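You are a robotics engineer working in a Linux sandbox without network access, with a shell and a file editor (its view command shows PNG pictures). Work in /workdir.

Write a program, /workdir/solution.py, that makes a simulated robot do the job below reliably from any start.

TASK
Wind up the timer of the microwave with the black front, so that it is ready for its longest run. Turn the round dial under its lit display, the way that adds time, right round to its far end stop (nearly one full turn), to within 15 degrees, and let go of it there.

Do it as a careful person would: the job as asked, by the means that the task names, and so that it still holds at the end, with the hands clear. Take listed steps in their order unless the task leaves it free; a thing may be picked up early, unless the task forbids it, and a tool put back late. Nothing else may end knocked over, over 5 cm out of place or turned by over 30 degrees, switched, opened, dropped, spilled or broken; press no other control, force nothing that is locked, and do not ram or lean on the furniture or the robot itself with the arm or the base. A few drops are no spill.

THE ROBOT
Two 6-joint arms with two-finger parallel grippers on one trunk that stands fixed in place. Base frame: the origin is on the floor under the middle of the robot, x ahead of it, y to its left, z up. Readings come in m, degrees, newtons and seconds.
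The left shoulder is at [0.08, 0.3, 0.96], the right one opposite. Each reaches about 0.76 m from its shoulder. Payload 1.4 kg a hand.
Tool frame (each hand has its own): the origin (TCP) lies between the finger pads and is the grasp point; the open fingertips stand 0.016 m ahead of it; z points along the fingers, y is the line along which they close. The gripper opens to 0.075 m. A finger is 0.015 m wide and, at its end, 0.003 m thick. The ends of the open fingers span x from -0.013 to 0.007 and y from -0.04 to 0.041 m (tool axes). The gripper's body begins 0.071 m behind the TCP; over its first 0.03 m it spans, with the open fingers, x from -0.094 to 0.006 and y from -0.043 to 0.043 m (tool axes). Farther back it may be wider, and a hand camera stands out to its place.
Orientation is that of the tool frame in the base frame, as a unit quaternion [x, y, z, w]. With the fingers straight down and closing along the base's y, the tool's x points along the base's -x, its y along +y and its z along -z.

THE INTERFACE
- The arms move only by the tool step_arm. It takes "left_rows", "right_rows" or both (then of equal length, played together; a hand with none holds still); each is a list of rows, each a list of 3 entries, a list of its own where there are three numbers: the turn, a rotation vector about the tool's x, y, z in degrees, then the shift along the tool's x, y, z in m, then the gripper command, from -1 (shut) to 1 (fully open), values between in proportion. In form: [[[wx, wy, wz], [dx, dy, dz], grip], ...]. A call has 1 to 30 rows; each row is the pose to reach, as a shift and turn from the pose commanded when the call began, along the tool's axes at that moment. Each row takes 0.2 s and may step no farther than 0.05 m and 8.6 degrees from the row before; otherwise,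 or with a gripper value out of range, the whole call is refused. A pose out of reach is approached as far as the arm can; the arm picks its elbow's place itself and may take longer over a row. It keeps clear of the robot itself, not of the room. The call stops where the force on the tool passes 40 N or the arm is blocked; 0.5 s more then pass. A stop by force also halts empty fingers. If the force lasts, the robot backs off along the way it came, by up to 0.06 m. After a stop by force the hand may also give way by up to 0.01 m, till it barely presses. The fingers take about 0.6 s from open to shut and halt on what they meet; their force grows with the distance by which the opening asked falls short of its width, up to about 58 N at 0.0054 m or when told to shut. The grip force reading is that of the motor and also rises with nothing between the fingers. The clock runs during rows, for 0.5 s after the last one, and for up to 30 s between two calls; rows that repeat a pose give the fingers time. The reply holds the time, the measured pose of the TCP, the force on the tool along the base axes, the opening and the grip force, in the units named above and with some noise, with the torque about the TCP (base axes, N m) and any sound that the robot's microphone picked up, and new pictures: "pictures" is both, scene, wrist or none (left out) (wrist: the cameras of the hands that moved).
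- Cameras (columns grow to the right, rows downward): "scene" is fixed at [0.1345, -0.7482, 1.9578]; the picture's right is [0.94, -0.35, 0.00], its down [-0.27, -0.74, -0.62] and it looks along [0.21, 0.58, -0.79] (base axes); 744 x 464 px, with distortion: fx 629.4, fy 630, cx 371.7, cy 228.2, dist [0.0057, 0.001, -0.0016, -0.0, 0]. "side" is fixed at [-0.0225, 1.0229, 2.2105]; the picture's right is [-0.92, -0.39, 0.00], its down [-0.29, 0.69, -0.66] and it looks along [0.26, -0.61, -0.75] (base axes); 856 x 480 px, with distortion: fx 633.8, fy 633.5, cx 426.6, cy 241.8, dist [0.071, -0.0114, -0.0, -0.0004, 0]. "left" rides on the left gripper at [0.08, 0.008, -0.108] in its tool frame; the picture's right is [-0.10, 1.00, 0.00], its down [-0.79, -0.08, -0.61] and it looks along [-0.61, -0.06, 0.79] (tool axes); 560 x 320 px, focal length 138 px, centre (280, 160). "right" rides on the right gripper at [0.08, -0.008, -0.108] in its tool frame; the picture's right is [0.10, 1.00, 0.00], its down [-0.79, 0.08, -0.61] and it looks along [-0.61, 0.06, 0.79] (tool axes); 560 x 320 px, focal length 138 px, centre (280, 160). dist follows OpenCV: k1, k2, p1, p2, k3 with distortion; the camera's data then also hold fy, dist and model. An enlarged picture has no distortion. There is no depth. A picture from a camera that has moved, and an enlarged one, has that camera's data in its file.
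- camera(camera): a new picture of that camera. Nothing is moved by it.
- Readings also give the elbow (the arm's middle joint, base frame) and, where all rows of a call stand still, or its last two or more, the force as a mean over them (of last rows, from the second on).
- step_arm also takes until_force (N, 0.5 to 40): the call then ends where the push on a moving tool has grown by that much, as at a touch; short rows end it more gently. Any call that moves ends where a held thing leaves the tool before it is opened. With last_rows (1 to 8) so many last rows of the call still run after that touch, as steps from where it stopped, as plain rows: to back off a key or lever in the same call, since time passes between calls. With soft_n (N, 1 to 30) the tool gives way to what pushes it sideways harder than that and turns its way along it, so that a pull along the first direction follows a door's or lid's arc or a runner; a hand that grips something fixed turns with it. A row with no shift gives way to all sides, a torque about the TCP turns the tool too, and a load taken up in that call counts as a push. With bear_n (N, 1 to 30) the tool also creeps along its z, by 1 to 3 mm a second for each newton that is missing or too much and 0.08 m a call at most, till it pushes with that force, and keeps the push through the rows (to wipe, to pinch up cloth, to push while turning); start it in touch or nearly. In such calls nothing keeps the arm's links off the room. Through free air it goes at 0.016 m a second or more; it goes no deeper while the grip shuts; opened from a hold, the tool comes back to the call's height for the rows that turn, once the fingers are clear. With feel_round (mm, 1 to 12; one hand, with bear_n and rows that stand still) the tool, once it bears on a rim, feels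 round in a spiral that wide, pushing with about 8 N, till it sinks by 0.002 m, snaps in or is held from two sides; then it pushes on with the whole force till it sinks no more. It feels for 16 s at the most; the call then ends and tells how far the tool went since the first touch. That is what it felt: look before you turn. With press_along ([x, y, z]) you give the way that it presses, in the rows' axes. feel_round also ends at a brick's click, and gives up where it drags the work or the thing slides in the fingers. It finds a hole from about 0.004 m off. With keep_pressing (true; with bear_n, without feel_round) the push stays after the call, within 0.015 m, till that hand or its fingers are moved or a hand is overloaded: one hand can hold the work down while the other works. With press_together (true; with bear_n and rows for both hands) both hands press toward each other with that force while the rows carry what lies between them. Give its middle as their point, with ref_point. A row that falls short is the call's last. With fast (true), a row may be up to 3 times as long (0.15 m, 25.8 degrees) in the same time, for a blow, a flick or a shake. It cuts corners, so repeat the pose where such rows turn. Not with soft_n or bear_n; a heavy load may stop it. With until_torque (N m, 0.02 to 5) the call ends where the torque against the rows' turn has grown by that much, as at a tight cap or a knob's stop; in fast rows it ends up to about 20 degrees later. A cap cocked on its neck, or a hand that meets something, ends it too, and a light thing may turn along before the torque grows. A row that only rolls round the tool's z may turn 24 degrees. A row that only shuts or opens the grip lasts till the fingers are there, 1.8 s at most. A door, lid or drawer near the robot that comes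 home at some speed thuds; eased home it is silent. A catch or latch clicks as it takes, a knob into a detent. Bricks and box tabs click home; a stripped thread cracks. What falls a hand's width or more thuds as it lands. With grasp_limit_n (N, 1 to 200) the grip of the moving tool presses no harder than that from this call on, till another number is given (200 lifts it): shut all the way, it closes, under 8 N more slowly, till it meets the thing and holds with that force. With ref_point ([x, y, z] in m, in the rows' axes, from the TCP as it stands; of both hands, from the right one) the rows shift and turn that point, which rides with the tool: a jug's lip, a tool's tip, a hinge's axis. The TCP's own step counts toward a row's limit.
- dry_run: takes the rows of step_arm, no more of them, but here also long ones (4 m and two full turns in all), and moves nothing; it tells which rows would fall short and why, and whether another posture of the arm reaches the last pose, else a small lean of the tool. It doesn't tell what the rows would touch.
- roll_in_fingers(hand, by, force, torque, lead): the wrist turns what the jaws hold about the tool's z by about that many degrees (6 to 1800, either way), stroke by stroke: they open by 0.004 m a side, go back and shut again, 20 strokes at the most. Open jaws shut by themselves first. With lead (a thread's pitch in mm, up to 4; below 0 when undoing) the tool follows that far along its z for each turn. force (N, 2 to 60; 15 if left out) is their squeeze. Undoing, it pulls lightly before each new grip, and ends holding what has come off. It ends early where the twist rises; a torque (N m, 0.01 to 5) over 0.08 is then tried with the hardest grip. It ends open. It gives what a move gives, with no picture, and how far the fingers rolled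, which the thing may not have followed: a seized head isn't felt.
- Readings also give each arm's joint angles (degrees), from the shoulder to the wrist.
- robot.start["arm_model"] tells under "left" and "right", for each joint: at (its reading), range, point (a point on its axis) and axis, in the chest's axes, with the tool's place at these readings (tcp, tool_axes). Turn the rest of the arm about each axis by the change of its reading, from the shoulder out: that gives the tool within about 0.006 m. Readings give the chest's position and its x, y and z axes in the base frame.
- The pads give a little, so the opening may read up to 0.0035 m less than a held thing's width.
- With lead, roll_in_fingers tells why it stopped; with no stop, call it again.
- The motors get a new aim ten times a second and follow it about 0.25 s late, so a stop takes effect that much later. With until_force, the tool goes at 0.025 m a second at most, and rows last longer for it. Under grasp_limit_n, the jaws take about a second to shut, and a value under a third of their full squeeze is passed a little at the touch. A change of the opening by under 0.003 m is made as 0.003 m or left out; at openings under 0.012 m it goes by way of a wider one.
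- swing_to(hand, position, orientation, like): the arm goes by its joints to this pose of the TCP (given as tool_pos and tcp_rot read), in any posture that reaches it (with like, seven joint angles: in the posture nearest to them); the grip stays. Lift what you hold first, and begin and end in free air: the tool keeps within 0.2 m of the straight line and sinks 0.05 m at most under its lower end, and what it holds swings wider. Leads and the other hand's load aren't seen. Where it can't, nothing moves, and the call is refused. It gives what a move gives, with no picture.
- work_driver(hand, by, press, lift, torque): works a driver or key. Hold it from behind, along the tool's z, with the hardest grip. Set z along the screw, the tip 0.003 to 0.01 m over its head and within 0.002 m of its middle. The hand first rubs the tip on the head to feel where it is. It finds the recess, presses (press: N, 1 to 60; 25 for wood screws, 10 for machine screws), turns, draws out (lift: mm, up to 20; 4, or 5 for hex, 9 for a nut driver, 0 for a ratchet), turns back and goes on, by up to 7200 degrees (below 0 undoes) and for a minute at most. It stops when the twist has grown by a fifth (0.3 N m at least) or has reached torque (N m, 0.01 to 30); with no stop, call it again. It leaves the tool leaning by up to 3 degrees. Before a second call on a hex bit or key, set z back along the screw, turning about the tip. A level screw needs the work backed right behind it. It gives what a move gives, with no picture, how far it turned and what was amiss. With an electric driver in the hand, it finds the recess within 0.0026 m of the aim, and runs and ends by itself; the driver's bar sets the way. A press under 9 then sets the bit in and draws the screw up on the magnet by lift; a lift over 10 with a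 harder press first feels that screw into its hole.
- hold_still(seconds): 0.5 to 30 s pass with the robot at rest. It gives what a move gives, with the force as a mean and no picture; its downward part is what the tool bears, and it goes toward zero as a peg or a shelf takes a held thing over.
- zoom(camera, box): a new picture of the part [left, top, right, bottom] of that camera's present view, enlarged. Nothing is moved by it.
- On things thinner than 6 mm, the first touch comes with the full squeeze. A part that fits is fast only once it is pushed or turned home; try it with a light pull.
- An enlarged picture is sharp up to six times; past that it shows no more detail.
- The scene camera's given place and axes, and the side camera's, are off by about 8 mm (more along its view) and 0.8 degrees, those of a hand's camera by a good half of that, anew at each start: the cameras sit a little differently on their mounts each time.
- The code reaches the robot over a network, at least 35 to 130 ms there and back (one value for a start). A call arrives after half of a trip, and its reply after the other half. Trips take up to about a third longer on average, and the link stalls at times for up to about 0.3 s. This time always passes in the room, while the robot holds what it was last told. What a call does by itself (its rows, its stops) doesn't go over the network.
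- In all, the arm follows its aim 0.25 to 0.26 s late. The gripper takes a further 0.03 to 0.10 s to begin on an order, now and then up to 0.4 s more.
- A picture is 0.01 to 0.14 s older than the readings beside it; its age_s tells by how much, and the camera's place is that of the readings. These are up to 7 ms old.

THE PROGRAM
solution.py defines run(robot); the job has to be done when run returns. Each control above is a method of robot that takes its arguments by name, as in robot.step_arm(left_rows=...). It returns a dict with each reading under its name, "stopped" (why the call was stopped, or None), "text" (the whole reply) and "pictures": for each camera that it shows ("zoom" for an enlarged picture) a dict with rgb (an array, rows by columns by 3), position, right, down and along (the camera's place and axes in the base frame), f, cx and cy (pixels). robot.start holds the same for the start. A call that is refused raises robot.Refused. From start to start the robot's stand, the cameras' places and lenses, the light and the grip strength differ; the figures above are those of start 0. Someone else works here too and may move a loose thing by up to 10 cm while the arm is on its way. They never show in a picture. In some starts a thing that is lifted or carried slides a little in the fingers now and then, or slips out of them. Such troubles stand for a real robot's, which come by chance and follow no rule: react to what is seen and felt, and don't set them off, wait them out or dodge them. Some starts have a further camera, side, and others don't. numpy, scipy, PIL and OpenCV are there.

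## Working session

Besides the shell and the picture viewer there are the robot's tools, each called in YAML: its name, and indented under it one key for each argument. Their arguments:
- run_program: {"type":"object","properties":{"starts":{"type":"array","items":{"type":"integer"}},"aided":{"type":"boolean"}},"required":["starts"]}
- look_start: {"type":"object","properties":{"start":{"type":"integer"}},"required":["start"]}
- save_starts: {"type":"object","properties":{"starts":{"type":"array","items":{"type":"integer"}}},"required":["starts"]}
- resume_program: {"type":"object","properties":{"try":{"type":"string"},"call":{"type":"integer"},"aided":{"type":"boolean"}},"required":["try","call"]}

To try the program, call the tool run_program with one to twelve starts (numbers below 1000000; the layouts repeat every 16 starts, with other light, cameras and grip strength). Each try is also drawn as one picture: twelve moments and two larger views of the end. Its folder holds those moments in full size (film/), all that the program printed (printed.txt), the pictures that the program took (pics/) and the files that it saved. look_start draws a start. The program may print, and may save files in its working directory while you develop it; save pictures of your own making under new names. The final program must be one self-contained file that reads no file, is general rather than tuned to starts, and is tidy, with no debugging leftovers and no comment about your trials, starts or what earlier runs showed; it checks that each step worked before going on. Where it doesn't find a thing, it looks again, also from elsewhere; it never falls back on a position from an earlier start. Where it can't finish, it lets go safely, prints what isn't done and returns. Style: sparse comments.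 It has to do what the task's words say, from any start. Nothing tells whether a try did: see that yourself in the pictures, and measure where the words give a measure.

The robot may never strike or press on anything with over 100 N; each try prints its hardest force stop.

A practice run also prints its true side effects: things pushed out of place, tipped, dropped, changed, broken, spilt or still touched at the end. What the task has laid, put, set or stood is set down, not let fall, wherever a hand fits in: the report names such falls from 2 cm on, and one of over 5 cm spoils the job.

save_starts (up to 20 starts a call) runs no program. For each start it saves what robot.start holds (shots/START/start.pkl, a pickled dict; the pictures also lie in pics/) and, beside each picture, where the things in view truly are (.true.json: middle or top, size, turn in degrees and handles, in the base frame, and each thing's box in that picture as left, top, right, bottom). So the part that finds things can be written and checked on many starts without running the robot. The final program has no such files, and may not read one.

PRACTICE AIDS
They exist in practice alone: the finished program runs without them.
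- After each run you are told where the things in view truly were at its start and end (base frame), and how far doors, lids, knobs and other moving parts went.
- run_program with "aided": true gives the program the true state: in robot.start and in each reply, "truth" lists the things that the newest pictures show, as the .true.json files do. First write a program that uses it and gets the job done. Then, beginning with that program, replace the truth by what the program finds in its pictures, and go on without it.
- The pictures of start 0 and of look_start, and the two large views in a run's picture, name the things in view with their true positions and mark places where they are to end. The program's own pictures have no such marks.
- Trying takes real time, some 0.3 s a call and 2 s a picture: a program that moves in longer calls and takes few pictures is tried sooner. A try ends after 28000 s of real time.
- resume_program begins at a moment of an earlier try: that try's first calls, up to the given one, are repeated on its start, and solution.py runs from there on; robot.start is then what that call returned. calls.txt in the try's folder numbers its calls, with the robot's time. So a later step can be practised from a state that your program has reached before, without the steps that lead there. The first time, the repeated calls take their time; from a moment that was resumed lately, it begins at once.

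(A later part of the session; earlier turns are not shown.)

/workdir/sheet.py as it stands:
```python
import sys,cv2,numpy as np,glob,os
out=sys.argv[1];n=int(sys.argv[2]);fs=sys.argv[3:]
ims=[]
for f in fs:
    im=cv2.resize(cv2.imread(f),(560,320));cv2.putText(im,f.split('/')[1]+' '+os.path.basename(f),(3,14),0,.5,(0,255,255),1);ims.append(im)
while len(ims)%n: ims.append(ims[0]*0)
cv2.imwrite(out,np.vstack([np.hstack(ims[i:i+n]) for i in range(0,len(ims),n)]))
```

run_program:
  starts: [1600,4801,16002,32003,80004,160005,240006,320007,480008,640009,800013,960015]

```text
start 1600: the program ran to its end; ended at 114 s after 79 calls; force stops 0; side effects: none; picture: runs/013_start1600/film.png
truly, at the start (base frame, m): microwave time dial middle [0.613, -0.008, 1.057], turned to 0.0 degrees (shut 0.0, open 330.0); soup cup middle [0.5, -0.18, 0.938], turned -107.0 degrees; ladle middle [0.49, -0.4, 0.943], turned -90.0 degrees; top wrap drawer middle [0.574, -0.375, 0.736], slid to 0.0 (shut 0.0, open 0.4); soup kettle heat dial middle [0.628, -0.38, 0.952], turned to 210.0 degrees (shut 210.0, open 0.0); soup cup middle [0.5, -0.6, 0.938], turned 99.0 degrees; microwave door middle [0.638, 0.236, 1.051], turned to 0.0 degrees (shut 0.0, open 100.0); catering can middle [0.578, 0.27, 0.592], turned -94.0 degrees; microwave start button middle [0.622, -0.03, 0.949], slid to -0.0 (shut 0.0, open 0.002); microwave stop button middle [0.622, 0.014, 0.949], slid to -0.0 (shut 0.0, open 0.002); bun steamer power switch middle [0.619, 0.58, 0.975], turned to -18.0 degrees (shut -18.0, open 18.0)
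truly, at the end (base frame, m): microwave time dial middle [0.613, -0.008, 1.057], turned to 330.0 degrees (shut 0.0, open 330.0); microwave stop button middle [0.622, 0.014, 0.949], slid to -0.0 (shut 0.0, open 0.002); microwave start button middle [0.622, -0.03, 0.949], slid to -0.0 (shut 0.0, open 0.002); soup cup middle [0.5, -0.18, 0.938], turned -107.0 degrees; microwave door middle [0.638, 0.236, 1.051], turned to 0.0 degrees (shut 0.0, open 100.0); catering can middle [0.578, 0.27, 0.592], turned -94.0 degrees; soup kettle heat dial middle [0.628, -0.38, 0.952], turned to 210.0 degrees (shut 210.0, open 0.0); bun steamer power switch middle [0.619, 0.58, 0.975], turned to -18.0 degrees (shut -18.0, open 18.0); microwave turntable middle [0.818, 0.228, 0.948], turned to 0.0 degrees (shut 0.0, open 90.0)
truly, parts that move: microwave time dial turns from 0 (shut) to 330 (open) degrees: 0 at the start, 0 to 330 on the way, 330 at the end; top wrap drawer slides from 0 (shut) to 400 (open) mm: 0 at the start, 0 to 0 on the way, 0 at the end; soup kettle heat dial turns from 210 (shut) to 0 (open) degrees: 210 at the start, 210 to 210 on the way, 210 at the end; microwave door turns from 0 (shut) to 100 (open) degrees: 0 at the start, 0 to 0 on the way, 0 at the end; microwave start button slides from 0 (shut) to 2 (open) mm: -0 at the start, -0 to -0 on the way, -0 at the end; microwave stop button slides from 0 (shut) to 2 (open) mm: -0 at the start, -0 to -0 on the way, -0 at the end; bun steamer power switch turns from -18 (shut) to 18 (open) degrees: -18 at the start, -18 to -18 on the way, -18 at the end; microwave turntable turns from 0 (shut) to 90 (open) degrees: 0 at the start, 0 to 0 on the way, 0 at the end
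The timer is wound to its end stop, 329 degrees round.

start 4801: the program ran to its end; ended at 116 s after 80 calls; force stops 0; side effects: none; picture: runs/013_start4801/film.png
truly, at the start (base frame, m): microwave time dial middle [0.713, -0.058, 1.057], turned to 0.0 degrees (shut 0.0, open 330.0); soup cup middle [0.6, -0.23, 0.938], turned -107.0 degrees; ladle middle [0.59, -0.45, 0.943], turned -90.0 degrees; top wrap drawer middle [0.674, -0.425, 0.736], slid to 0.0 (shut 0.0, open 0.4); soup kettle heat dial middle [0.728, -0.43, 0.952], turned to 210.0 degrees (shut 210.0, open 0.0); microwave start button middle [0.722, -0.08, 0.949], slid to -0.0 (shut 0.0, open 0.002); microwave door middle [0.738, 0.186, 1.051], turned to 0.0 degrees (shut 0.0, open 100.0); bun steamer power switch middle [0.719, 0.53, 0.975], turned to -18.0 degrees (shut -18.0, open 18.0); soup cup middle [0.6, -0.65, 0.938], turned 99.0 degrees; catering can middle [0.678, 0.22, 0.592], turned -94.0 degrees; microwave stop button middle [0.722, -0.036, 0.949], slid to -0.0 (shut 0.0, open 0.002); left can cupboard door middle [0.529, 0.474, 0.499], turned to 0.0 degrees (shut 0.0, open 100.0)
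truly, at the end (base frame, m): microwave time dial middle [0.713, -0.058, 1.057], turned to 330.0 degrees (shut 0.0, open 330.0); microwave stop button middle [0.722, -0.036, 0.949], slid to -0.0 (shut 0.0, open 0.002); microwave start button middle [0.722, -0.08, 0.949], slid to -0.0 (shut 0.0, open 0.002); soup cup middle [0.6, -0.23, 0.938], turned -107.0 degrees; microwave door middle [0.738, 0.186, 1.051], turned to 0.0 degrees (shut 0.0, open 100.0); bun steamer power switch middle [0.719, 0.53, 0.975], turned to -18.0 degrees (shut -18.0, open 18.0); catering can middle [0.678, 0.22, 0.592], turned -94.0 degrees; soup kettle heat dial middle [0.728, -0.43, 0.952], turned to 210.0 degrees (shut 210.0, open 0.0); microwave turntable middle [0.918, 0.178, 0.948], turned to 0.0 degrees (shut 0.0, open 90.0); left can cupboard door middle [0.529, 0.474, 0.499], turned to 0.0 degrees (shut 0.0, open 100.0)
truly, parts that move: microwave time dial turns from 0 (shut) to 330 (open) degrees: 0 at the start, 0 to 330 on the way, 330 at the end; top wrap drawer slides from 0 (shut) to 400 (open) mm: 0 at the start, 0 to 0 on the way, 0 at the end; soup kettle heat dial turns from 210 (shut) to 0 (open) degrees: 210 at the start, 210 to 210 on the way, 210 at the end; microwave start button slides from 0 (shut) to 2 (open) mm: -0 at the start, -0 to -0 on the way, -0 at the end; microwave door turns from 0 (shut) to 100 (open) degrees: 0 at the start, 0 to 0 on the way, 0 at the end; bun steamer power switch turns from -18 (shut) to 18 (open) degrees: -18 at the start, -18 to -18 on the way, -18 at the end; microwave stop button slides from 0 (shut) to 2 (open) mm: -0 at the start, -0 to -0 on the way, -0 at the end; left can cupboard door turns from 0 (shut) to 100 (open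) degrees: 0 at the start, 0 to 0 on the way, 0 at the end
The timer is wound to its end stop, 329 degrees round.

start 16002: the program ran to its end; ended at 117 s after 78 calls; force stops 0; side effects: none; picture: runs/013_start16002/film.png
truly, at the start (base frame, m): microwave time dial middle [0.713, -0.008, 1.057], turned to 0.0 degrees (shut 0.0, open 330.0); soup cup middle [0.6, -0.18, 0.938], turned -107.0 degrees; ladle middle [0.59, -0.4, 0.943], turned -90.0 degrees; top wrap drawer middle [0.674, -0.375, 0.736], slid to 0.0 (shut 0.0, open 0.4); soup kettle heat dial middle [0.728, -0.38, 0.952], turned to 210.0 degrees (shut 210.0, open 0.0); soup cup middle [0.6, -0.6, 0.938], turned 99.0 degrees; microwave door middle [0.738, 0.236, 1.051], turned to 0.0 degrees (shut 0.0, open 100.0); catering can middle [0.678, 0.27, 0.592], turned -94.0 degrees; microwave start button middle [0.722, -0.03, 0.949], slid to -0.0 (shut 0.0, open 0.002); bun steamer power switch middle [0.719, 0.58, 0.975], turned to -18.0 degrees (shut -18.0, open 18.0); microwave stop button middle [0.722, 0.014, 0.949], slid to -0.0 (shut 0.0, open 0.002)
truly, at the end (base frame, m): microwave time dial middle [0.713, -0.008, 1.057], turned to 329.9 degrees (shut 0.0, open 330.0); microwave start button middle [0.722, -0.03, 0.949], slid to -0.0 (shut 0.0, open 0.002); microwave stop button middle [0.722, 0.014, 0.949], slid to -0.0 (shut 0.0, open 0.002); soup cup middle [0.6, -0.18, 0.938], turned -107.0 degrees; microwave door middle [0.738, 0.236, 1.051], turned to 0.0 degrees (shut 0.0, open 100.0); catering can middle [0.678, 0.27, 0.592], turned -94.0 degrees; soup kettle heat dial middle [0.728, -0.38, 0.952], turned to 210.0 degrees (shut 210.0,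 open 0.0); bun steamer power switch middle [0.719, 0.58, 0.975], turned to -18.0 degrees (shut -18.0, open 18.0); microwave turntable middle [0.918, 0.228, 0.948], turned to 0.0 degrees (shut 0.0, open 90.0)
truly, parts that move: microwave time dial turns from 0 (shut) to 330 (open) degrees: 0 at the start, 0 to 329.9 on the way, 329.9 at the end; top wrap drawer slides from 0 (shut) to 400 (open) mm: 0 at the start, 0 to 0 on the way, 0 at the end; soup kettle heat dial turns from 210 (shut) to 0 (open) degrees: 210 at the start, 210 to 210 on the way, 210 at the end; microwave door turns from 0 (shut) to 100 (open) degrees: 0 at the start, 0 to 0 on the way, 0 at the end; microwave start button slides from 0 (shut) to 2 (open) mm: -0 at the start, -0 to -0 on the way, -0 at the end; bun steamer power switch turns from -18 (shut) to 18 (open) degrees: -18 at the start, -18 to -18 on the way, -18 at the end; microwave stop button slides from 0 (shut) to 2 (open) mm: -0 at the start, -0 to -0 on the way, -0 at the end; microwave turntable turns from 0 (shut) to 90 (open) degrees: 0 at the start, 0 to 0 on the way, 0 at the end
The timer is wound to its end stop, 329 degrees round.

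start 32003: the program ran to its end; ended at 119 s after 80 calls; force stops 0; side effects: none; picture: runs/013_start32003/film.png
truly, at the start (base frame, m): microwave time dial middle [0.663, 0.042, 1.057], turned to 0.0 degrees (shut 0.0, open 330.0); ladle middle [0.54, -0.35, 0.943], turned -90.0 degrees; soup cup middle [0.55, -0.13, 0.938], turned -107.0 degrees; top wrap drawer middle [0.624, -0.325, 0.736], slid to 0.0 (shut 0.0, open 0.4); soup kettle heat dial middle [0.678, -0.33, 0.952], turned to 210.0 degrees (shut 210.0, open 0.0); soup cup middle [0.55, -0.55, 0.938], turned 99.0 degrees; microwave door middle [0.688, 0.286, 1.051], turned to 0.0 degrees (shut 0.0, open 100.0); microwave stop button middle [0.672, 0.064, 0.949], slid to -0.0 (shut 0.0, open 0.002); catering can middle [0.628, 0.32, 0.592], turned -94.0 degrees; microwave start button middle [0.672, 0.02, 0.949], slid to -0.0 (shut 0.0, open 0.002); right can cupboard door middle [0.479, 0.126, 0.499], turned to 0.0 degrees (shut 0.0, open 100.0); bun steamer power switch middle [0.669, 0.63, 0.975], turned to -18.0 degrees (shut -18.0, open 18.0)
truly, at the end (base frame, m): microwave time dial middle [0.663, 0.042, 1.057], turned to 329.9 degrees (shut 0.0, open 330.0); microwave stop button middle [0.672, 0.064, 0.949], slid to -0.0 (shut 0.0, open 0.002); microwave start button middle [0.672, 0.02, 0.949], slid to -0.0 (shut 0.0, open 0.002); soup cup middle [0.55, -0.13, 0.938], turned -107.0 degrees; microwave door middle [0.688, 0.286, 1.051], turned to 0.0 degrees (shut 0.0, open 100.0); catering can middle [0.628, 0.32, 0.592], turned -94.0 degrees; soup kettle heat dial middle [0.678, -0.33, 0.952], turned to 210.0 degrees (shut 210.0, open 0.0); right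 can cupboard door middle [0.479, 0.126, 0.499], turned to 0.0 degrees (shut 0.0, open 100.0); bun steamer power switch middle [0.669, 0.63, 0.975], turned to -18.0 degrees (shut -18.0, open 18.0); microwave turntable middle [0.868, 0.278, 0.948], turned to 0.0 degrees (shut 0.0, open 90.0)
truly, parts that move: microwave time dial turns from 0 (shut) to 330 (open) degrees: 0 at the start, 0 to 329.9 on the way, 329.9 at the end; top wrap drawer slides from 0 (shut) to 400 (open) mm: 0 at the start, 0 to 0 on the way, 0 at the end; soup kettle heat dial turns from 210 (shut) to 0 (open) degrees: 210 at the start, 210 to 210 on the way, 210 at the end; microwave door turns from 0 (shut) to 100 (open) degrees: 0 at the start, 0 to 0 on the way, 0 at the end; microwave stop button slides from 0 (shut) to 2 (open) mm: -0 at the start, -0 to -0 on the way, -0 at the end; microwave start button slides from 0 (shut) to 2 (open) mm: -0 at the start, -0 to -0 on the way, -0 at the end; right can cupboard door turns from 0 (shut) to 100 (open) degrees: 0 at the start, 0 to 0 on the way, 0 at the end; bun steamer power switch turns from -18 (shut) to 18 (open) degrees: -18 at the start, -18 to -18 on the way, -18 at the end
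The timer is wound to its end stop, 332 degrees round.

start 80004: the program ran to its end; ended at 122 s after 78 calls; force stops 0; side effects: none; picture: runs/013_start80004/film.png
truly, at the start (base frame, m): microwave time dial middle [0.613, -0.008, 1.057], turned to 0.0 degrees (shut 0.0, open 330.0); soup cup middle [0.5, -0.18, 0.938], turned -107.0 degrees; ladle middle [0.49, -0.4, 0.943], turned -90.0 degrees; top wrap drawer middle [0.574, -0.375, 0.736], slid to 0.0 (shut 0.0, open 0.4); soup kettle heat dial middle [0.628, -0.38, 0.952], turned to 210.0 degrees (shut 210.0, open 0.0); soup cup middle [0.5, -0.6, 0.938], turned 99.0 degrees; microwave door middle [0.638, 0.236, 1.051], turned to 0.0 degrees (shut 0.0, open 100.0); catering can middle [0.578, 0.27, 0.592], turned -94.0 degrees; microwave start button middle [0.622, -0.03, 0.949], slid to -0.0 (shut 0.0, open 0.002); bun steamer power switch middle [0.619, 0.58, 0.975], turned to -18.0 degrees (shut -18.0, open 18.0); microwave stop button middle [0.622, 0.014, 0.949], slid to -0.0 (shut 0.0, open 0.002)
truly, at the end (base frame, m): microwave time dial middle [0.613, -0.008, 1.057], turned to 330.0 degrees (shut 0.0, open 330.0); microwave stop button middle [0.622, 0.014, 0.949], slid to -0.0 (shut 0.0, open 0.002); microwave start button middle [0.622, -0.03, 0.949], slid to -0.0 (shut 0.0, open 0.002); soup cup middle [0.5, -0.18, 0.938], turned -107.0 degrees; microwave door middle [0.638, 0.236, 1.051], turned to 0.0 degrees (shut 0.0, open 100.0); catering can middle [0.578, 0.27, 0.592], turned -94.0 degrees; soup kettle heat dial middle [0.628, -0.38, 0.952], turned to 210.0 degrees (shut 210.0, open 0.0); bun steamer power switch middle [0.619, 0.58, 0.975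], turned to -18.0 degrees (shut -18.0, open 18.0); microwave turntable middle [0.818, 0.228, 0.948], turned to 0.0 degrees (shut 0.0, open 90.0)
truly, parts that move: microwave time dial turns from 0 (shut) to 330 (open) degrees: 0 at the start, 0 to 330 on the way, 330 at the end; top wrap drawer slides from 0 (shut) to 400 (open) mm: 0 at the start, 0 to 0 on the way, 0 at the end; soup kettle heat dial turns from 210 (shut) to 0 (open) degrees: 210 at the start, 210 to 210 on the way, 210 at the end; microwave door turns from 0 (shut) to 100 (open) degrees: 0 at the start, 0 to 0 on the way, 0 at the end; microwave start button slides from 0 (shut) to 2 (open) mm: -0 at the start, -0 to -0 on the way, -0 at the end; bun steamer power switch turns from -18 (shut) to 18 (open) degrees: -18 at the start, -18 to -18 on the way, -18 at the end; microwave stop button slides from 0 (shut) to 2 (open) mm: -0 at the start, -0 to -0 on the way, -0 at the end; microwave turntable turns from 0 (shut) to 90 (open) degrees: 0 at the start, 0 to 0 on the way, 0 at the end
The timer is wound to its end stop, 330 degrees round.

start 160005: the program ran to its end; ended at 116 s after 80 calls; force stops 0; side effects: none; picture: runs/013_start160005/film.png
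truly, at the start (base frame, m): microwave time dial middle [0.713, -0.058, 1.057], turned to 0.0 degrees (shut 0.0, open 330.0); soup cup middle [0.6, -0.23, 0.938], turned -107.0 degrees; ladle middle [0.59, -0.45, 0.943], turned -90.0 degrees; top wrap drawer middle [0.674, -0.425, 0.736], slid to 0.0 (shut 0.0, open 0.4); soup kettle heat dial middle [0.728, -0.43, 0.952], turned to 210.0 degrees (shut 210.0, open 0.0); microwave door middle [0.738, 0.186, 1.051], turned to 0.0 degrees (shut 0.0, open 100.0); microwave start button middle [0.722, -0.08, 0.949], slid to -0.0 (shut 0.0, open 0.002); soup cup middle [0.6, -0.65, 0.938], turned 99.0 degrees; bun steamer power switch middle [0.719, 0.53, 0.975], turned to -18.0 degrees (shut -18.0, open 18.0); catering can middle [0.678, 0.22, 0.592], turned -94.0 degrees; microwave stop button middle [0.722, -0.036, 0.949], slid to -0.0 (shut 0.0, open 0.002); left can cupboard door middle [0.529, 0.474, 0.499], turned to 0.0 degrees (shut 0.0, open 100.0)
truly, at the end (base frame, m): microwave time dial middle [0.713, -0.058, 1.057], turned to 329.7 degrees (shut 0.0, open 330.0); microwave start button middle [0.722, -0.08, 0.949], slid to -0.0 (shut 0.0, open 0.002); microwave stop button middle [0.722, -0.036, 0.949], slid to -0.0 (shut 0.0, open 0.002); soup cup middle [0.6, -0.23, 0.938], turned -107.0 degrees; microwave door middle [0.738, 0.186, 1.051], turned to 0.0 degrees (shut 0.0, open 100.0); bun steamer power switch middle [0.719, 0.53, 0.975], turned to -18.0 degrees (shut -18.0, open 18.0); catering can middle [0.678, 0.22, 0.592], turned -94.0 degrees; soup kettle heat dial middle [0.728, -0.43, 0.952], turned to 210.0 degrees (shut 210.0, open 0.0); microwave turntable middle [0.918, 0.178, 0.948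], turned to 0.0 degrees (shut 0.0, open 90.0); left can cupboard door middle [0.529, 0.474, 0.499], turned to 0.0 degrees (shut 0.0, open 100.0)
truly, parts that move: microwave time dial turns from 0 (shut) to 330 (open) degrees: 0 at the start, 0 to 329.7 on the way, 329.7 at the end; top wrap drawer slides from 0 (shut) to 400 (open) mm: 0 at the start, 0 to 0 on the way, 0 at the end; soup kettle heat dial turns from 210 (shut) to 0 (open) degrees: 210 at the start, 210 to 210 on the way, 210 at the end; microwave door turns from 0 (shut) to 100 (open) degrees: 0 at the start, 0 to 0 on the way, 0 at the end; microwave start button slides from 0 (shut) to 2 (open) mm: -0 at the start, -0 to -0 on the way, -0 at the end; bun steamer power switch turns from -18 (shut) to 18 (open) degrees: -18 at the start, -18 to -18 on the way, -18 at the end; microwave stop button slides from 0 (shut) to 2 (open) mm: -0 at the start, -0 to -0 on the way, -0 at the end; left can cupboard door turns from 0 (shut) to 100 (open) degrees: 0 at the start, 0 to 0 on the way, 0 at the end
The timer is wound to its end stop, 329 degrees round.

start 240006: the program ran to its end; ended at 114 s after 78 calls; force stops 0; side effects: none; picture: runs/013_start240006/film.png
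truly, at the start (base frame, m): microwave time dial middle [0.713, -0.008, 1.057], turned to 0.0 degrees (shut 0.0, open 330.0); soup cup middle [0.6, -0.18, 0.938], turned -107.0 degrees; ladle middle [0.59, -0.4, 0.943], turned -90.0 degrees; top wrap drawer middle [0.674, -0.375, 0.736], slid to 0.0 (shut 0.0, open 0.4); soup kettle heat dial middle [0.728, -0.38, 0.952], turned to 210.0 degrees (shut 210.0, open 0.0); soup cup middle [0.6, -0.6, 0.938], turned 99.0 degrees; microwave door middle [0.738, 0.236, 1.051], turned to 0.0 degrees (shut 0.0, open 100.0); catering can middle [0.678, 0.27, 0.592], turned -94.0 degrees; microwave start button middle [0.722, -0.03, 0.949], slid to -0.0 (shut 0.0, open 0.002); microwave stop button middle [0.722, 0.014, 0.949], slid to -0.0 (shut 0.0, open 0.002); bun steamer power switch middle [0.719, 0.58, 0.975], turned to -18.0 degrees (shut -18.0, open 18.0)
truly, at the end (base frame, m): microwave time dial middle [0.713, -0.008, 1.057], turned to 329.7 degrees (shut 0.0, open 330.0); microwave stop button middle [0.722, 0.014, 0.949], slid to -0.0 (shut 0.0, open 0.002); microwave start button middle [0.722, -0.03, 0.949], slid to -0.0 (shut 0.0, open 0.002); soup cup middle [0.6, -0.18, 0.938], turned -107.0 degrees; microwave door middle [0.738, 0.236, 1.051], turned to 0.0 degrees (shut 0.0, open 100.0); catering can middle [0.678, 0.27, 0.592], turned -94.0 degrees; soup kettle heat dial middle [0.728, -0.38, 0.952], turned to 210.0 degrees (shut 210.0, open 0.0); microwave turntable middle [0.918, 0.228, 0.948], turned to 0.0 degrees (shut 0.0, open 90.0); bun steamer power switch middle [0.719, 0.58, 0.975], turned to -18.0 degrees (shut -18.0, open 18.0)
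truly, parts that move: microwave time dial turns from 0 (shut) to 330 (open) degrees: 0 at the start, 0 to 329.7 on the way, 329.7 at the end; top wrap drawer slides from 0 (shut) to 400 (open) mm: 0 at the start, 0 to 0 on the way, 0 at the end; soup kettle heat dial turns from 210 (shut) to 0 (open) degrees: 210 at the start, 210 to 210 on the way, 210 at the end; microwave door turns from 0 (shut) to 100 (open) degrees: 0 at the start, 0 to 0 on the way, 0 at the end; microwave start button slides from 0 (shut) to 2 (open) mm: -0 at the start, -0 to -0 on the way, -0 at the end; microwave stop button slides from 0 (shut) to 2 (open) mm: -0 at the start, -0 to -0 on the way, -0 at the end; bun steamer power switch turns from -18 (shut) to 18 (open) degrees: -18 at the start, -18 to -18 on the way, -18 at the end; microwave turntable turns from 0 (shut) to 90 (open) degrees: 0 at the start, 0 to 0 on the way, 0 at the end
The timer is wound to its end stop, 329 degrees round.

start 320007: the program ran to its end; ended at 121 s after 80 calls; force stops 0; side effects: none; picture: runs/013_start320007/film.png
truly, at the start (base frame, m): microwave time dial middle [0.663, 0.042, 1.057], turned to 0.0 degrees (shut 0.0, open 330.0); ladle middle [0.54, -0.35, 0.943], turned -90.0 degrees; soup cup middle [0.55, -0.13, 0.938], turned -107.0 degrees; top wrap drawer middle [0.624, -0.325, 0.736], slid to 0.0 (shut 0.0, open 0.4); soup kettle heat dial middle [0.678, -0.33, 0.952], turned to 210.0 degrees (shut 210.0, open 0.0); soup cup middle [0.55, -0.55, 0.938], turned 99.0 degrees; microwave door middle [0.688, 0.286, 1.051], turned to 0.0 degrees (shut 0.0, open 100.0); microwave stop button middle [0.672, 0.064, 0.949], slid to -0.0 (shut 0.0, open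 0.002); catering can middle [0.628, 0.32, 0.592], turned -94.0 degrees; microwave start button middle [0.672, 0.02, 0.949], slid to -0.0 (shut 0.0, open 0.002); right can cupboard door middle [0.479, 0.126, 0.499], turned to 0.0 degrees (shut 0.0, open 100.0); bun steamer power switch middle [0.669, 0.63, 0.975], turned to -18.0 degrees (shut -18.0, open 18.0)
truly, at the end (base frame, m): microwave time dial middle [0.663, 0.042, 1.057], turned to 329.8 degrees (shut 0.0, open 330.0); microwave start button middle [0.672, 0.02, 0.949], slid to -0.0 (shut 0.0, open 0.002); microwave stop button middle [0.672, 0.064, 0.949], slid to -0.0 (shut 0.0, open 0.002); soup cup middle [0.55, -0.13, 0.938], turned -107.0 degrees; microwave door middle [0.688, 0.286, 1.051], turned to 0.0 degrees (shut 0.0, open 100.0); catering can middle [0.628, 0.32, 0.592], turned -94.0 degrees; soup kettle heat dial middle [0.678, -0.33, 0.952], turned to 210.0 degrees (shut 210.0, open 0.0); right can cupboard door middle [0.479, 0.126, 0.499], turned to 0.0 degrees (shut 0.0, open 100.0); bun steamer power switch middle [0.669, 0.63, 0.975], turned to -18.0 degrees (shut -18.0, open 18.0); microwave turntable middle [0.868, 0.278, 0.948], turned to 0.0 degrees (shut 0.0, open 90.0)
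truly, parts that move: microwave time dial turns from 0 (shut) to 330 (open) degrees: 0 at the start, 0 to 329.8 on the way, 329.8 at the end; top wrap drawer slides from 0 (shut) to 400 (open) mm: 0 at the start, 0 to 0 on the way, 0 at the end; soup kettle heat dial turns from 210 (shut) to 0 (open) degrees: 210 at the start, 210 to 210 on the way, 210 at the end; microwave door turns from 0 (shut) to 100 (open) degrees: 0 at the start, 0 to 0 on the way, 0 at the end; microwave stop button slides from 0 (shut) to 2 (open) mm: -0 at the start, -0 to -0 on the way, -0 at the end; microwave start button slides from 0 (shut) to 2 (open) mm: -0 at the start, -0 to -0 on the way, -0 at the end; right can cupboard door turns from 0 (shut) to 100 (open) degrees: 0 at the start, 0 to 0 on the way, 0 at the end; bun steamer power switch turns from -18 (shut) to 18 (open) degrees: -18 at the start, -18 to -18 on the way, -18 at the end
The timer is wound to its end stop, 329 degrees round.

start 480008: the program ran to its end; ended at 111 s after 78 calls; force stops 0; side effects: none; picture: runs/013_start480008/film.png
truly, at the start (base frame, m): microwave time dial middle [0.613, -0.008, 1.057], turned to 0.0 degrees (shut 0.0, open 330.0); soup cup middle [0.5, -0.18, 0.938], turned -107.0 degrees; ladle middle [0.49, -0.4, 0.943], turned -90.0 degrees; top wrap drawer middle [0.574, -0.375, 0.736], slid to 0.0 (shut 0.0, open 0.4); soup kettle heat dial middle [0.628, -0.38, 0.952], turned to 210.0 degrees (shut 210.0, open 0.0); soup cup middle [0.5, -0.6, 0.938], turned 99.0 degrees; microwave door middle [0.638, 0.236, 1.051], turned to 0.0 degrees (shut 0.0, open 100.0); catering can middle [0.578, 0.27, 0.592], turned -94.0 degrees; microwave start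 button middle [0.622, -0.03, 0.949], slid to -0.0 (shut 0.0, open 0.002); bun steamer power switch middle [0.619, 0.58, 0.975], turned to -18.0 degrees (shut -18.0, open 18.0); microwave stop button middle [0.622, 0.014, 0.949], slid to -0.0 (shut 0.0, open 0.002)
truly, at the end (base frame, m): microwave time dial middle [0.613, -0.008, 1.057], turned to 330.0 degrees (shut 0.0, open 330.0); microwave stop button middle [0.622, 0.014, 0.949], slid to -0.0 (shut 0.0, open 0.002); microwave start button middle [0.622, -0.03, 0.949], slid to -0.0 (shut 0.0, open 0.002); soup cup middle [0.5, -0.18, 0.938], turned -107.0 degrees; microwave door middle [0.638, 0.236, 1.051], turned to 0.0 degrees (shut 0.0, open 100.0); catering can middle [0.578, 0.27, 0.592], turned -94.0 degrees; soup kettle heat dial middle [0.628, -0.38, 0.952], turned to 210.0 degrees (shut 210.0, open 0.0); bun steamer power switch middle [0.619, 0.58, 0.975], turned to -18.0 degrees (shut -18.0, open 18.0); microwave turntable middle [0.818, 0.228, 0.948], turned to 0.0 degrees (shut 0.0, open 90.0)
truly, parts that move: microwave time dial turns from 0 (shut) to 330 (open) degrees: 0 at the start, 0 to 330 on the way, 330 at the end; top wrap drawer slides from 0 (shut) to 400 (open) mm: 0 at the start, 0 to 0 on the way, 0 at the end; soup kettle heat dial turns from 210 (shut) to 0 (open) degrees: 210 at the start, 210 to 210 on the way, 210 at the end; microwave door turns from 0 (shut) to 100 (open) degrees: 0 at the start, 0 to 0 on the way, 0 at the end; microwave start button slides from 0 (shut) to 2 (open) mm: -0 at the start, -0 to -0 on the way, -0 at the end; bun steamer power switch turns from -18 (shut) to 18 (open) degrees: -18 at the start, -18 to -18 on the way, -18 at the end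; microwave stop button slides from 0 (shut) to 2 (open) mm: -0 at the start, -0 to -0 on the way, -0 at the end; microwave turntable turns from 0 (shut) to 90 (open) degrees: 0 at the start, 0 to 0 on the way, 0 at the end
The timer is wound to its end stop, 329 degrees round.

start 640009: the program ran to its end; ended at 123 s after 84 calls; force stops 0; side effects: none; picture: runs/013_start640009/film.png
truly, at the start (base frame, m): microwave time dial middle [0.713, -0.058, 1.057], turned to 0.0 degrees (shut 0.0, open 330.0); soup cup middle [0.6, -0.23, 0.938], turned -107.0 degrees; ladle middle [0.59, -0.45, 0.943], turned -90.0 degrees; top wrap drawer middle [0.674, -0.425, 0.736], slid to 0.0 (shut 0.0, open 0.4); soup kettle heat dial middle [0.728, -0.43, 0.952], turned to 210.0 degrees (shut 210.0, open 0.0); microwave door middle [0.738, 0.186, 1.051], turned to 0.0 degrees (shut 0.0, open 100.0); microwave start button middle [0.722, -0.08, 0.949], slid to -0.0 (shut 0.0, open 0.002); bun steamer power switch middle [0.719, 0.53, 0.975], turned to -18.0 degrees (shut -18.0, open 18.0); soup cup middle [0.6, -0.65, 0.938], turned 99.0 degrees; catering can middle [0.678, 0.22, 0.592], turned -94.0 degrees; microwave stop button middle [0.722, -0.036, 0.949], slid to -0.0 (shut 0.0, open 0.002); left can cupboard door middle [0.529, 0.474, 0.499], turned to 0.0 degrees (shut 0.0, open 100.0)
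truly, at the end (base frame, m): microwave time dial middle [0.713, -0.058, 1.057], turned to 329.4 degrees (shut 0.0, open 330.0); microwave stop button middle [0.722, -0.036, 0.949], slid to -0.0 (shut 0.0, open 0.002); microwave start button middle [0.722, -0.08, 0.949], slid to -0.0 (shut 0.0, open 0.002); soup cup middle [0.6, -0.23, 0.938], turned -107.0 degrees; microwave door middle [0.738, 0.186, 1.051], turned to 0.0 degrees (shut 0.0, open 100.0); bun steamer power switch middle [0.719, 0.53, 0.975], turned to -18.0 degrees (shut -18.0, open 18.0); catering can middle [0.678, 0.22, 0.592], turned -94.0 degrees; soup kettle heat dial middle [0.728, -0.43, 0.952], turned to 210.0 degrees (shut 210.0, open 0.0); microwave turntable middle [0.918, 0.178, 0.948], turned to 0.0 degrees (shut 0.0, open 90.0); left can cupboard door middle [0.529, 0.474, 0.499], turned to 0.0 degrees (shut 0.0, open 100.0)
truly, parts that move: microwave time dial turns from 0 (shut) to 330 (open) degrees: 0 at the start, 0 to 329.4 on the way, 329.4 at the end; top wrap drawer slides from 0 (shut) to 400 (open) mm: 0 at the start, 0 to 0 on the way, 0 at the end; soup kettle heat dial turns from 210 (shut) to 0 (open) degrees: 210 at the start, 210 to 210 on the way, 210 at the end; microwave door turns from 0 (shut) to 100 (open) degrees: 0 at the start, 0 to 0 on the way, 0 at the end; microwave start button slides from 0 (shut) to 2 (open) mm: -0 at the start, -0 to -0 on the way, -0 at the end; bun steamer power switch turns from -18 (shut) to 18 (open) degrees: -18 at the start, -18 to -18 on the way, -18 at the end; microwave stop button slides from 0 (shut) to 2 (open) mm: -0 at the start, -0 to -0 on the way, -0 at the end; left can cupboard door turns from 0 (shut) to 100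 (open) degrees: 0 at the start, 0 to 0 on the way, 0 at the end
The timer is wound to its end stop, 329 degrees round.

start 800013: the program ran to its end; ended at 115 s after 78 calls; force stops 0; side effects: none; picture: runs/013_start800013/film.png
truly, at the start (base frame, m): microwave time dial middle [0.713, -0.008, 1.057], turned to 0.0 degrees (shut 0.0, open 330.0); soup cup middle [0.6, -0.18, 0.938], turned -107.0 degrees; ladle middle [0.59, -0.4, 0.943], turned -90.0 degrees; top wrap drawer middle [0.674, -0.375, 0.736], slid to 0.0 (shut 0.0, open 0.4); soup kettle heat dial middle [0.728, -0.38, 0.952], turned to 210.0 degrees (shut 210.0, open 0.0); soup cup middle [0.6, -0.6, 0.938], turned 99.0 degrees; microwave door middle [0.738, 0.236, 1.051], turned to 0.0 degrees (shut 0.0, open 100.0); catering can middle [0.678, 0.27, 0.592], turned -94.0 degrees; microwave start button middle [0.722, -0.03, 0.949], slid to -0.0 (shut 0.0, open 0.002); bun steamer power switch middle [0.719, 0.58, 0.975], turned to -18.0 degrees (shut -18.0, open 18.0); microwave stop button middle [0.722, 0.014, 0.949], slid to -0.0 (shut 0.0, open 0.002)
truly, at the end (base frame, m): microwave time dial middle [0.713, -0.008, 1.057], turned to 329.8 degrees (shut 0.0, open 330.0); microwave stop button middle [0.722, 0.014, 0.949], slid to -0.0 (shut 0.0, open 0.002); microwave start button middle [0.722, -0.03, 0.949], slid to -0.0 (shut 0.0, open 0.002); soup cup middle [0.6, -0.18, 0.938], turned -107.0 degrees; microwave door middle [0.738, 0.236, 1.051], turned to 0.0 degrees (shut 0.0, open 100.0); catering can middle [0.678, 0.27, 0.592], turned -94.0 degrees; soup kettle heat dial middle [0.728, -0.38, 0.952], turned to 210.0 degrees (shut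 210.0, open 0.0); bun steamer power switch middle [0.719, 0.58, 0.975], turned to -18.0 degrees (shut -18.0, open 18.0); microwave turntable middle [0.918, 0.228, 0.948], turned to 0.0 degrees (shut 0.0, open 90.0)
truly, parts that move: microwave time dial turns from 0 (shut) to 330 (open) degrees: 0 at the start, 0 to 329.8 on the way, 329.8 at the end; top wrap drawer slides from 0 (shut) to 400 (open) mm: 0 at the start, 0 to 0 on the way, 0 at the end; soup kettle heat dial turns from 210 (shut) to 0 (open) degrees: 210 at the start, 210 to 210 on the way, 210 at the end; microwave door turns from 0 (shut) to 100 (open) degrees: 0 at the start, 0 to 0 on the way, 0 at the end; microwave start button slides from 0 (shut) to 2 (open) mm: -0 at the start, -0 to -0 on the way, -0 at the end; bun steamer power switch turns from -18 (shut) to 18 (open) degrees: -18 at the start, -18 to -18 on the way, -18 at the end; microwave stop button slides from 0 (shut) to 2 (open) mm: -0 at the start, -0 to -0 on the way, -0 at the end; microwave turntable turns from 0 (shut) to 90 (open) degrees: 0 at the start, 0 to 0 on the way, 0 at the end
The timer is wound to its end stop, 329 degrees round.

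start 960015: the program ran to its end; ended at 110 s after 78 calls; force stops 0; side effects: none; picture: runs/013_start960015/film.png
truly, at the start (base frame, m): microwave time dial middle [0.663, 0.042, 1.057], turned to 0.0 degrees (shut 0.0, open 330.0); ladle middle [0.54, -0.35, 0.943], turned -90.0 degrees; soup cup middle [0.55, -0.13, 0.938], turned -107.0 degrees; top wrap drawer middle [0.624, -0.325, 0.736], slid to 0.0 (shut 0.0, open 0.4); soup kettle heat dial middle [0.678, -0.33, 0.952], turned to 210.0 degrees (shut 210.0, open 0.0); soup cup middle [0.55, -0.55, 0.938], turned 99.0 degrees; microwave door middle [0.688, 0.286, 1.051], turned to 0.0 degrees (shut 0.0, open 100.0); microwave stop button middle [0.672, 0.064, 0.949], slid to -0.0 (shut 0.0, open 0.002); catering can middle [0.628, 0.32, 0.592], turned -94.0 degrees; microwave start button middle [0.672, 0.02, 0.949], slid to -0.0 (shut 0.0, open 0.002); right can cupboard door middle [0.479, 0.126, 0.499], turned to 0.0 degrees (shut 0.0, open 100.0); bun steamer power switch middle [0.669, 0.63, 0.975], turned to -18.0 degrees (shut -18.0, open 18.0)
truly, at the end (base frame, m): microwave time dial middle [0.663, 0.042, 1.057], turned to 330.0 degrees (shut 0.0, open 330.0); microwave start button middle [0.672, 0.02, 0.949], slid to -0.0 (shut 0.0, open 0.002); microwave stop button middle [0.672, 0.064, 0.949], slid to -0.0 (shut 0.0, open 0.002); soup cup middle [0.55, -0.13, 0.938], turned -107.0 degrees; microwave door middle [0.688, 0.286, 1.051], turned to 0.0 degrees (shut 0.0, open 100.0); catering can middle [0.628, 0.32, 0.592], turned -94.0 degrees; soup kettle heat dial middle [0.678, -0.33, 0.952], turned to 210.0 degrees (shut 210.0, open 0.0); right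 can cupboard door middle [0.479, 0.126, 0.499], turned to 0.0 degrees (shut 0.0, open 100.0); bun steamer power switch middle [0.669, 0.63, 0.975], turned to -18.0 degrees (shut -18.0, open 18.0); microwave turntable middle [0.868, 0.278, 0.948], turned to 0.0 degrees (shut 0.0, open 90.0)
truly, parts that move: microwave time dial turns from 0 (shut) to 330 (open) degrees: 0 at the start, 0 to 330 on the way, 330 at the end; top wrap drawer slides from 0 (shut) to 400 (open) mm: 0 at the start, 0 to 0 on the way, 0 at the end; soup kettle heat dial turns from 210 (shut) to 0 (open) degrees: 210 at the start, 210 to 210 on the way, 210 at the end; microwave door turns from 0 (shut) to 100 (open) degrees: 0 at the start, 0 to 0 on the way, 0 at the end; microwave stop button slides from 0 (shut) to 2 (open) mm: -0 at the start, -0 to -0 on the way, -0 at the end; microwave start button slides from 0 (shut) to 2 (open) mm: -0 at the start, -0 to -0 on the way, -0 at the end; right can cupboard door turns from 0 (shut) to 100 (open) degrees: 0 at the start, 0 to 0 on the way, 0 at the end; bun steamer power switch turns from -18 (shut) to 18 (open) degrees: -18 at the start, -18 to -18 on the way, -18 at the end
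The timer is wound to its end stop, 330 degrees round.
```

```bash
cd /workdir && cmp solution.py runs/013_start960015/solution.py && echo same && python3 sheet.py s.png 4 $(for d in runs/013*; do ls $d/film/11_*.png; done) && python3 -c "
import cv2;i=cv2.imread('s.png');cv2.imwrite('s.png',cv2.resize(i,None,fx=.7,fy=.7,interpolation=cv2.INTER_AREA))"
```

```text
same
```

View /workdir/s.png

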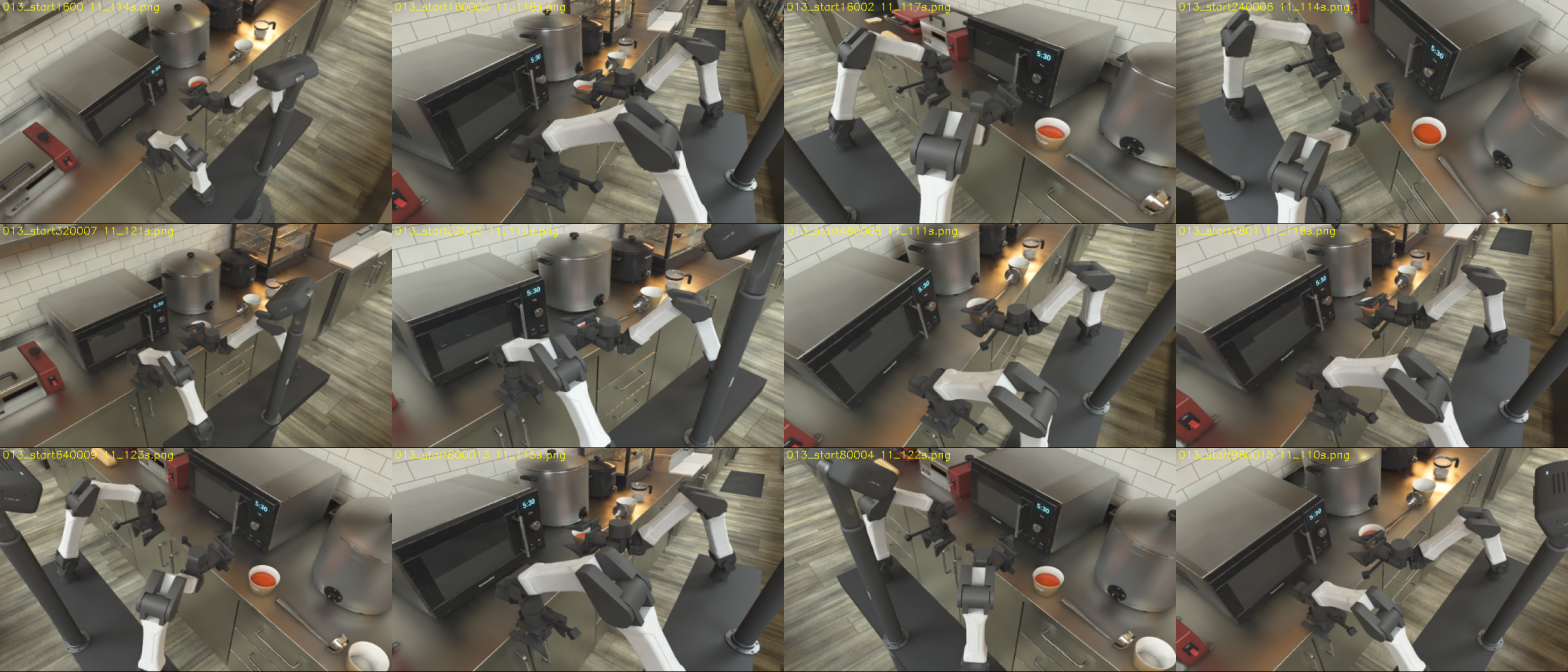

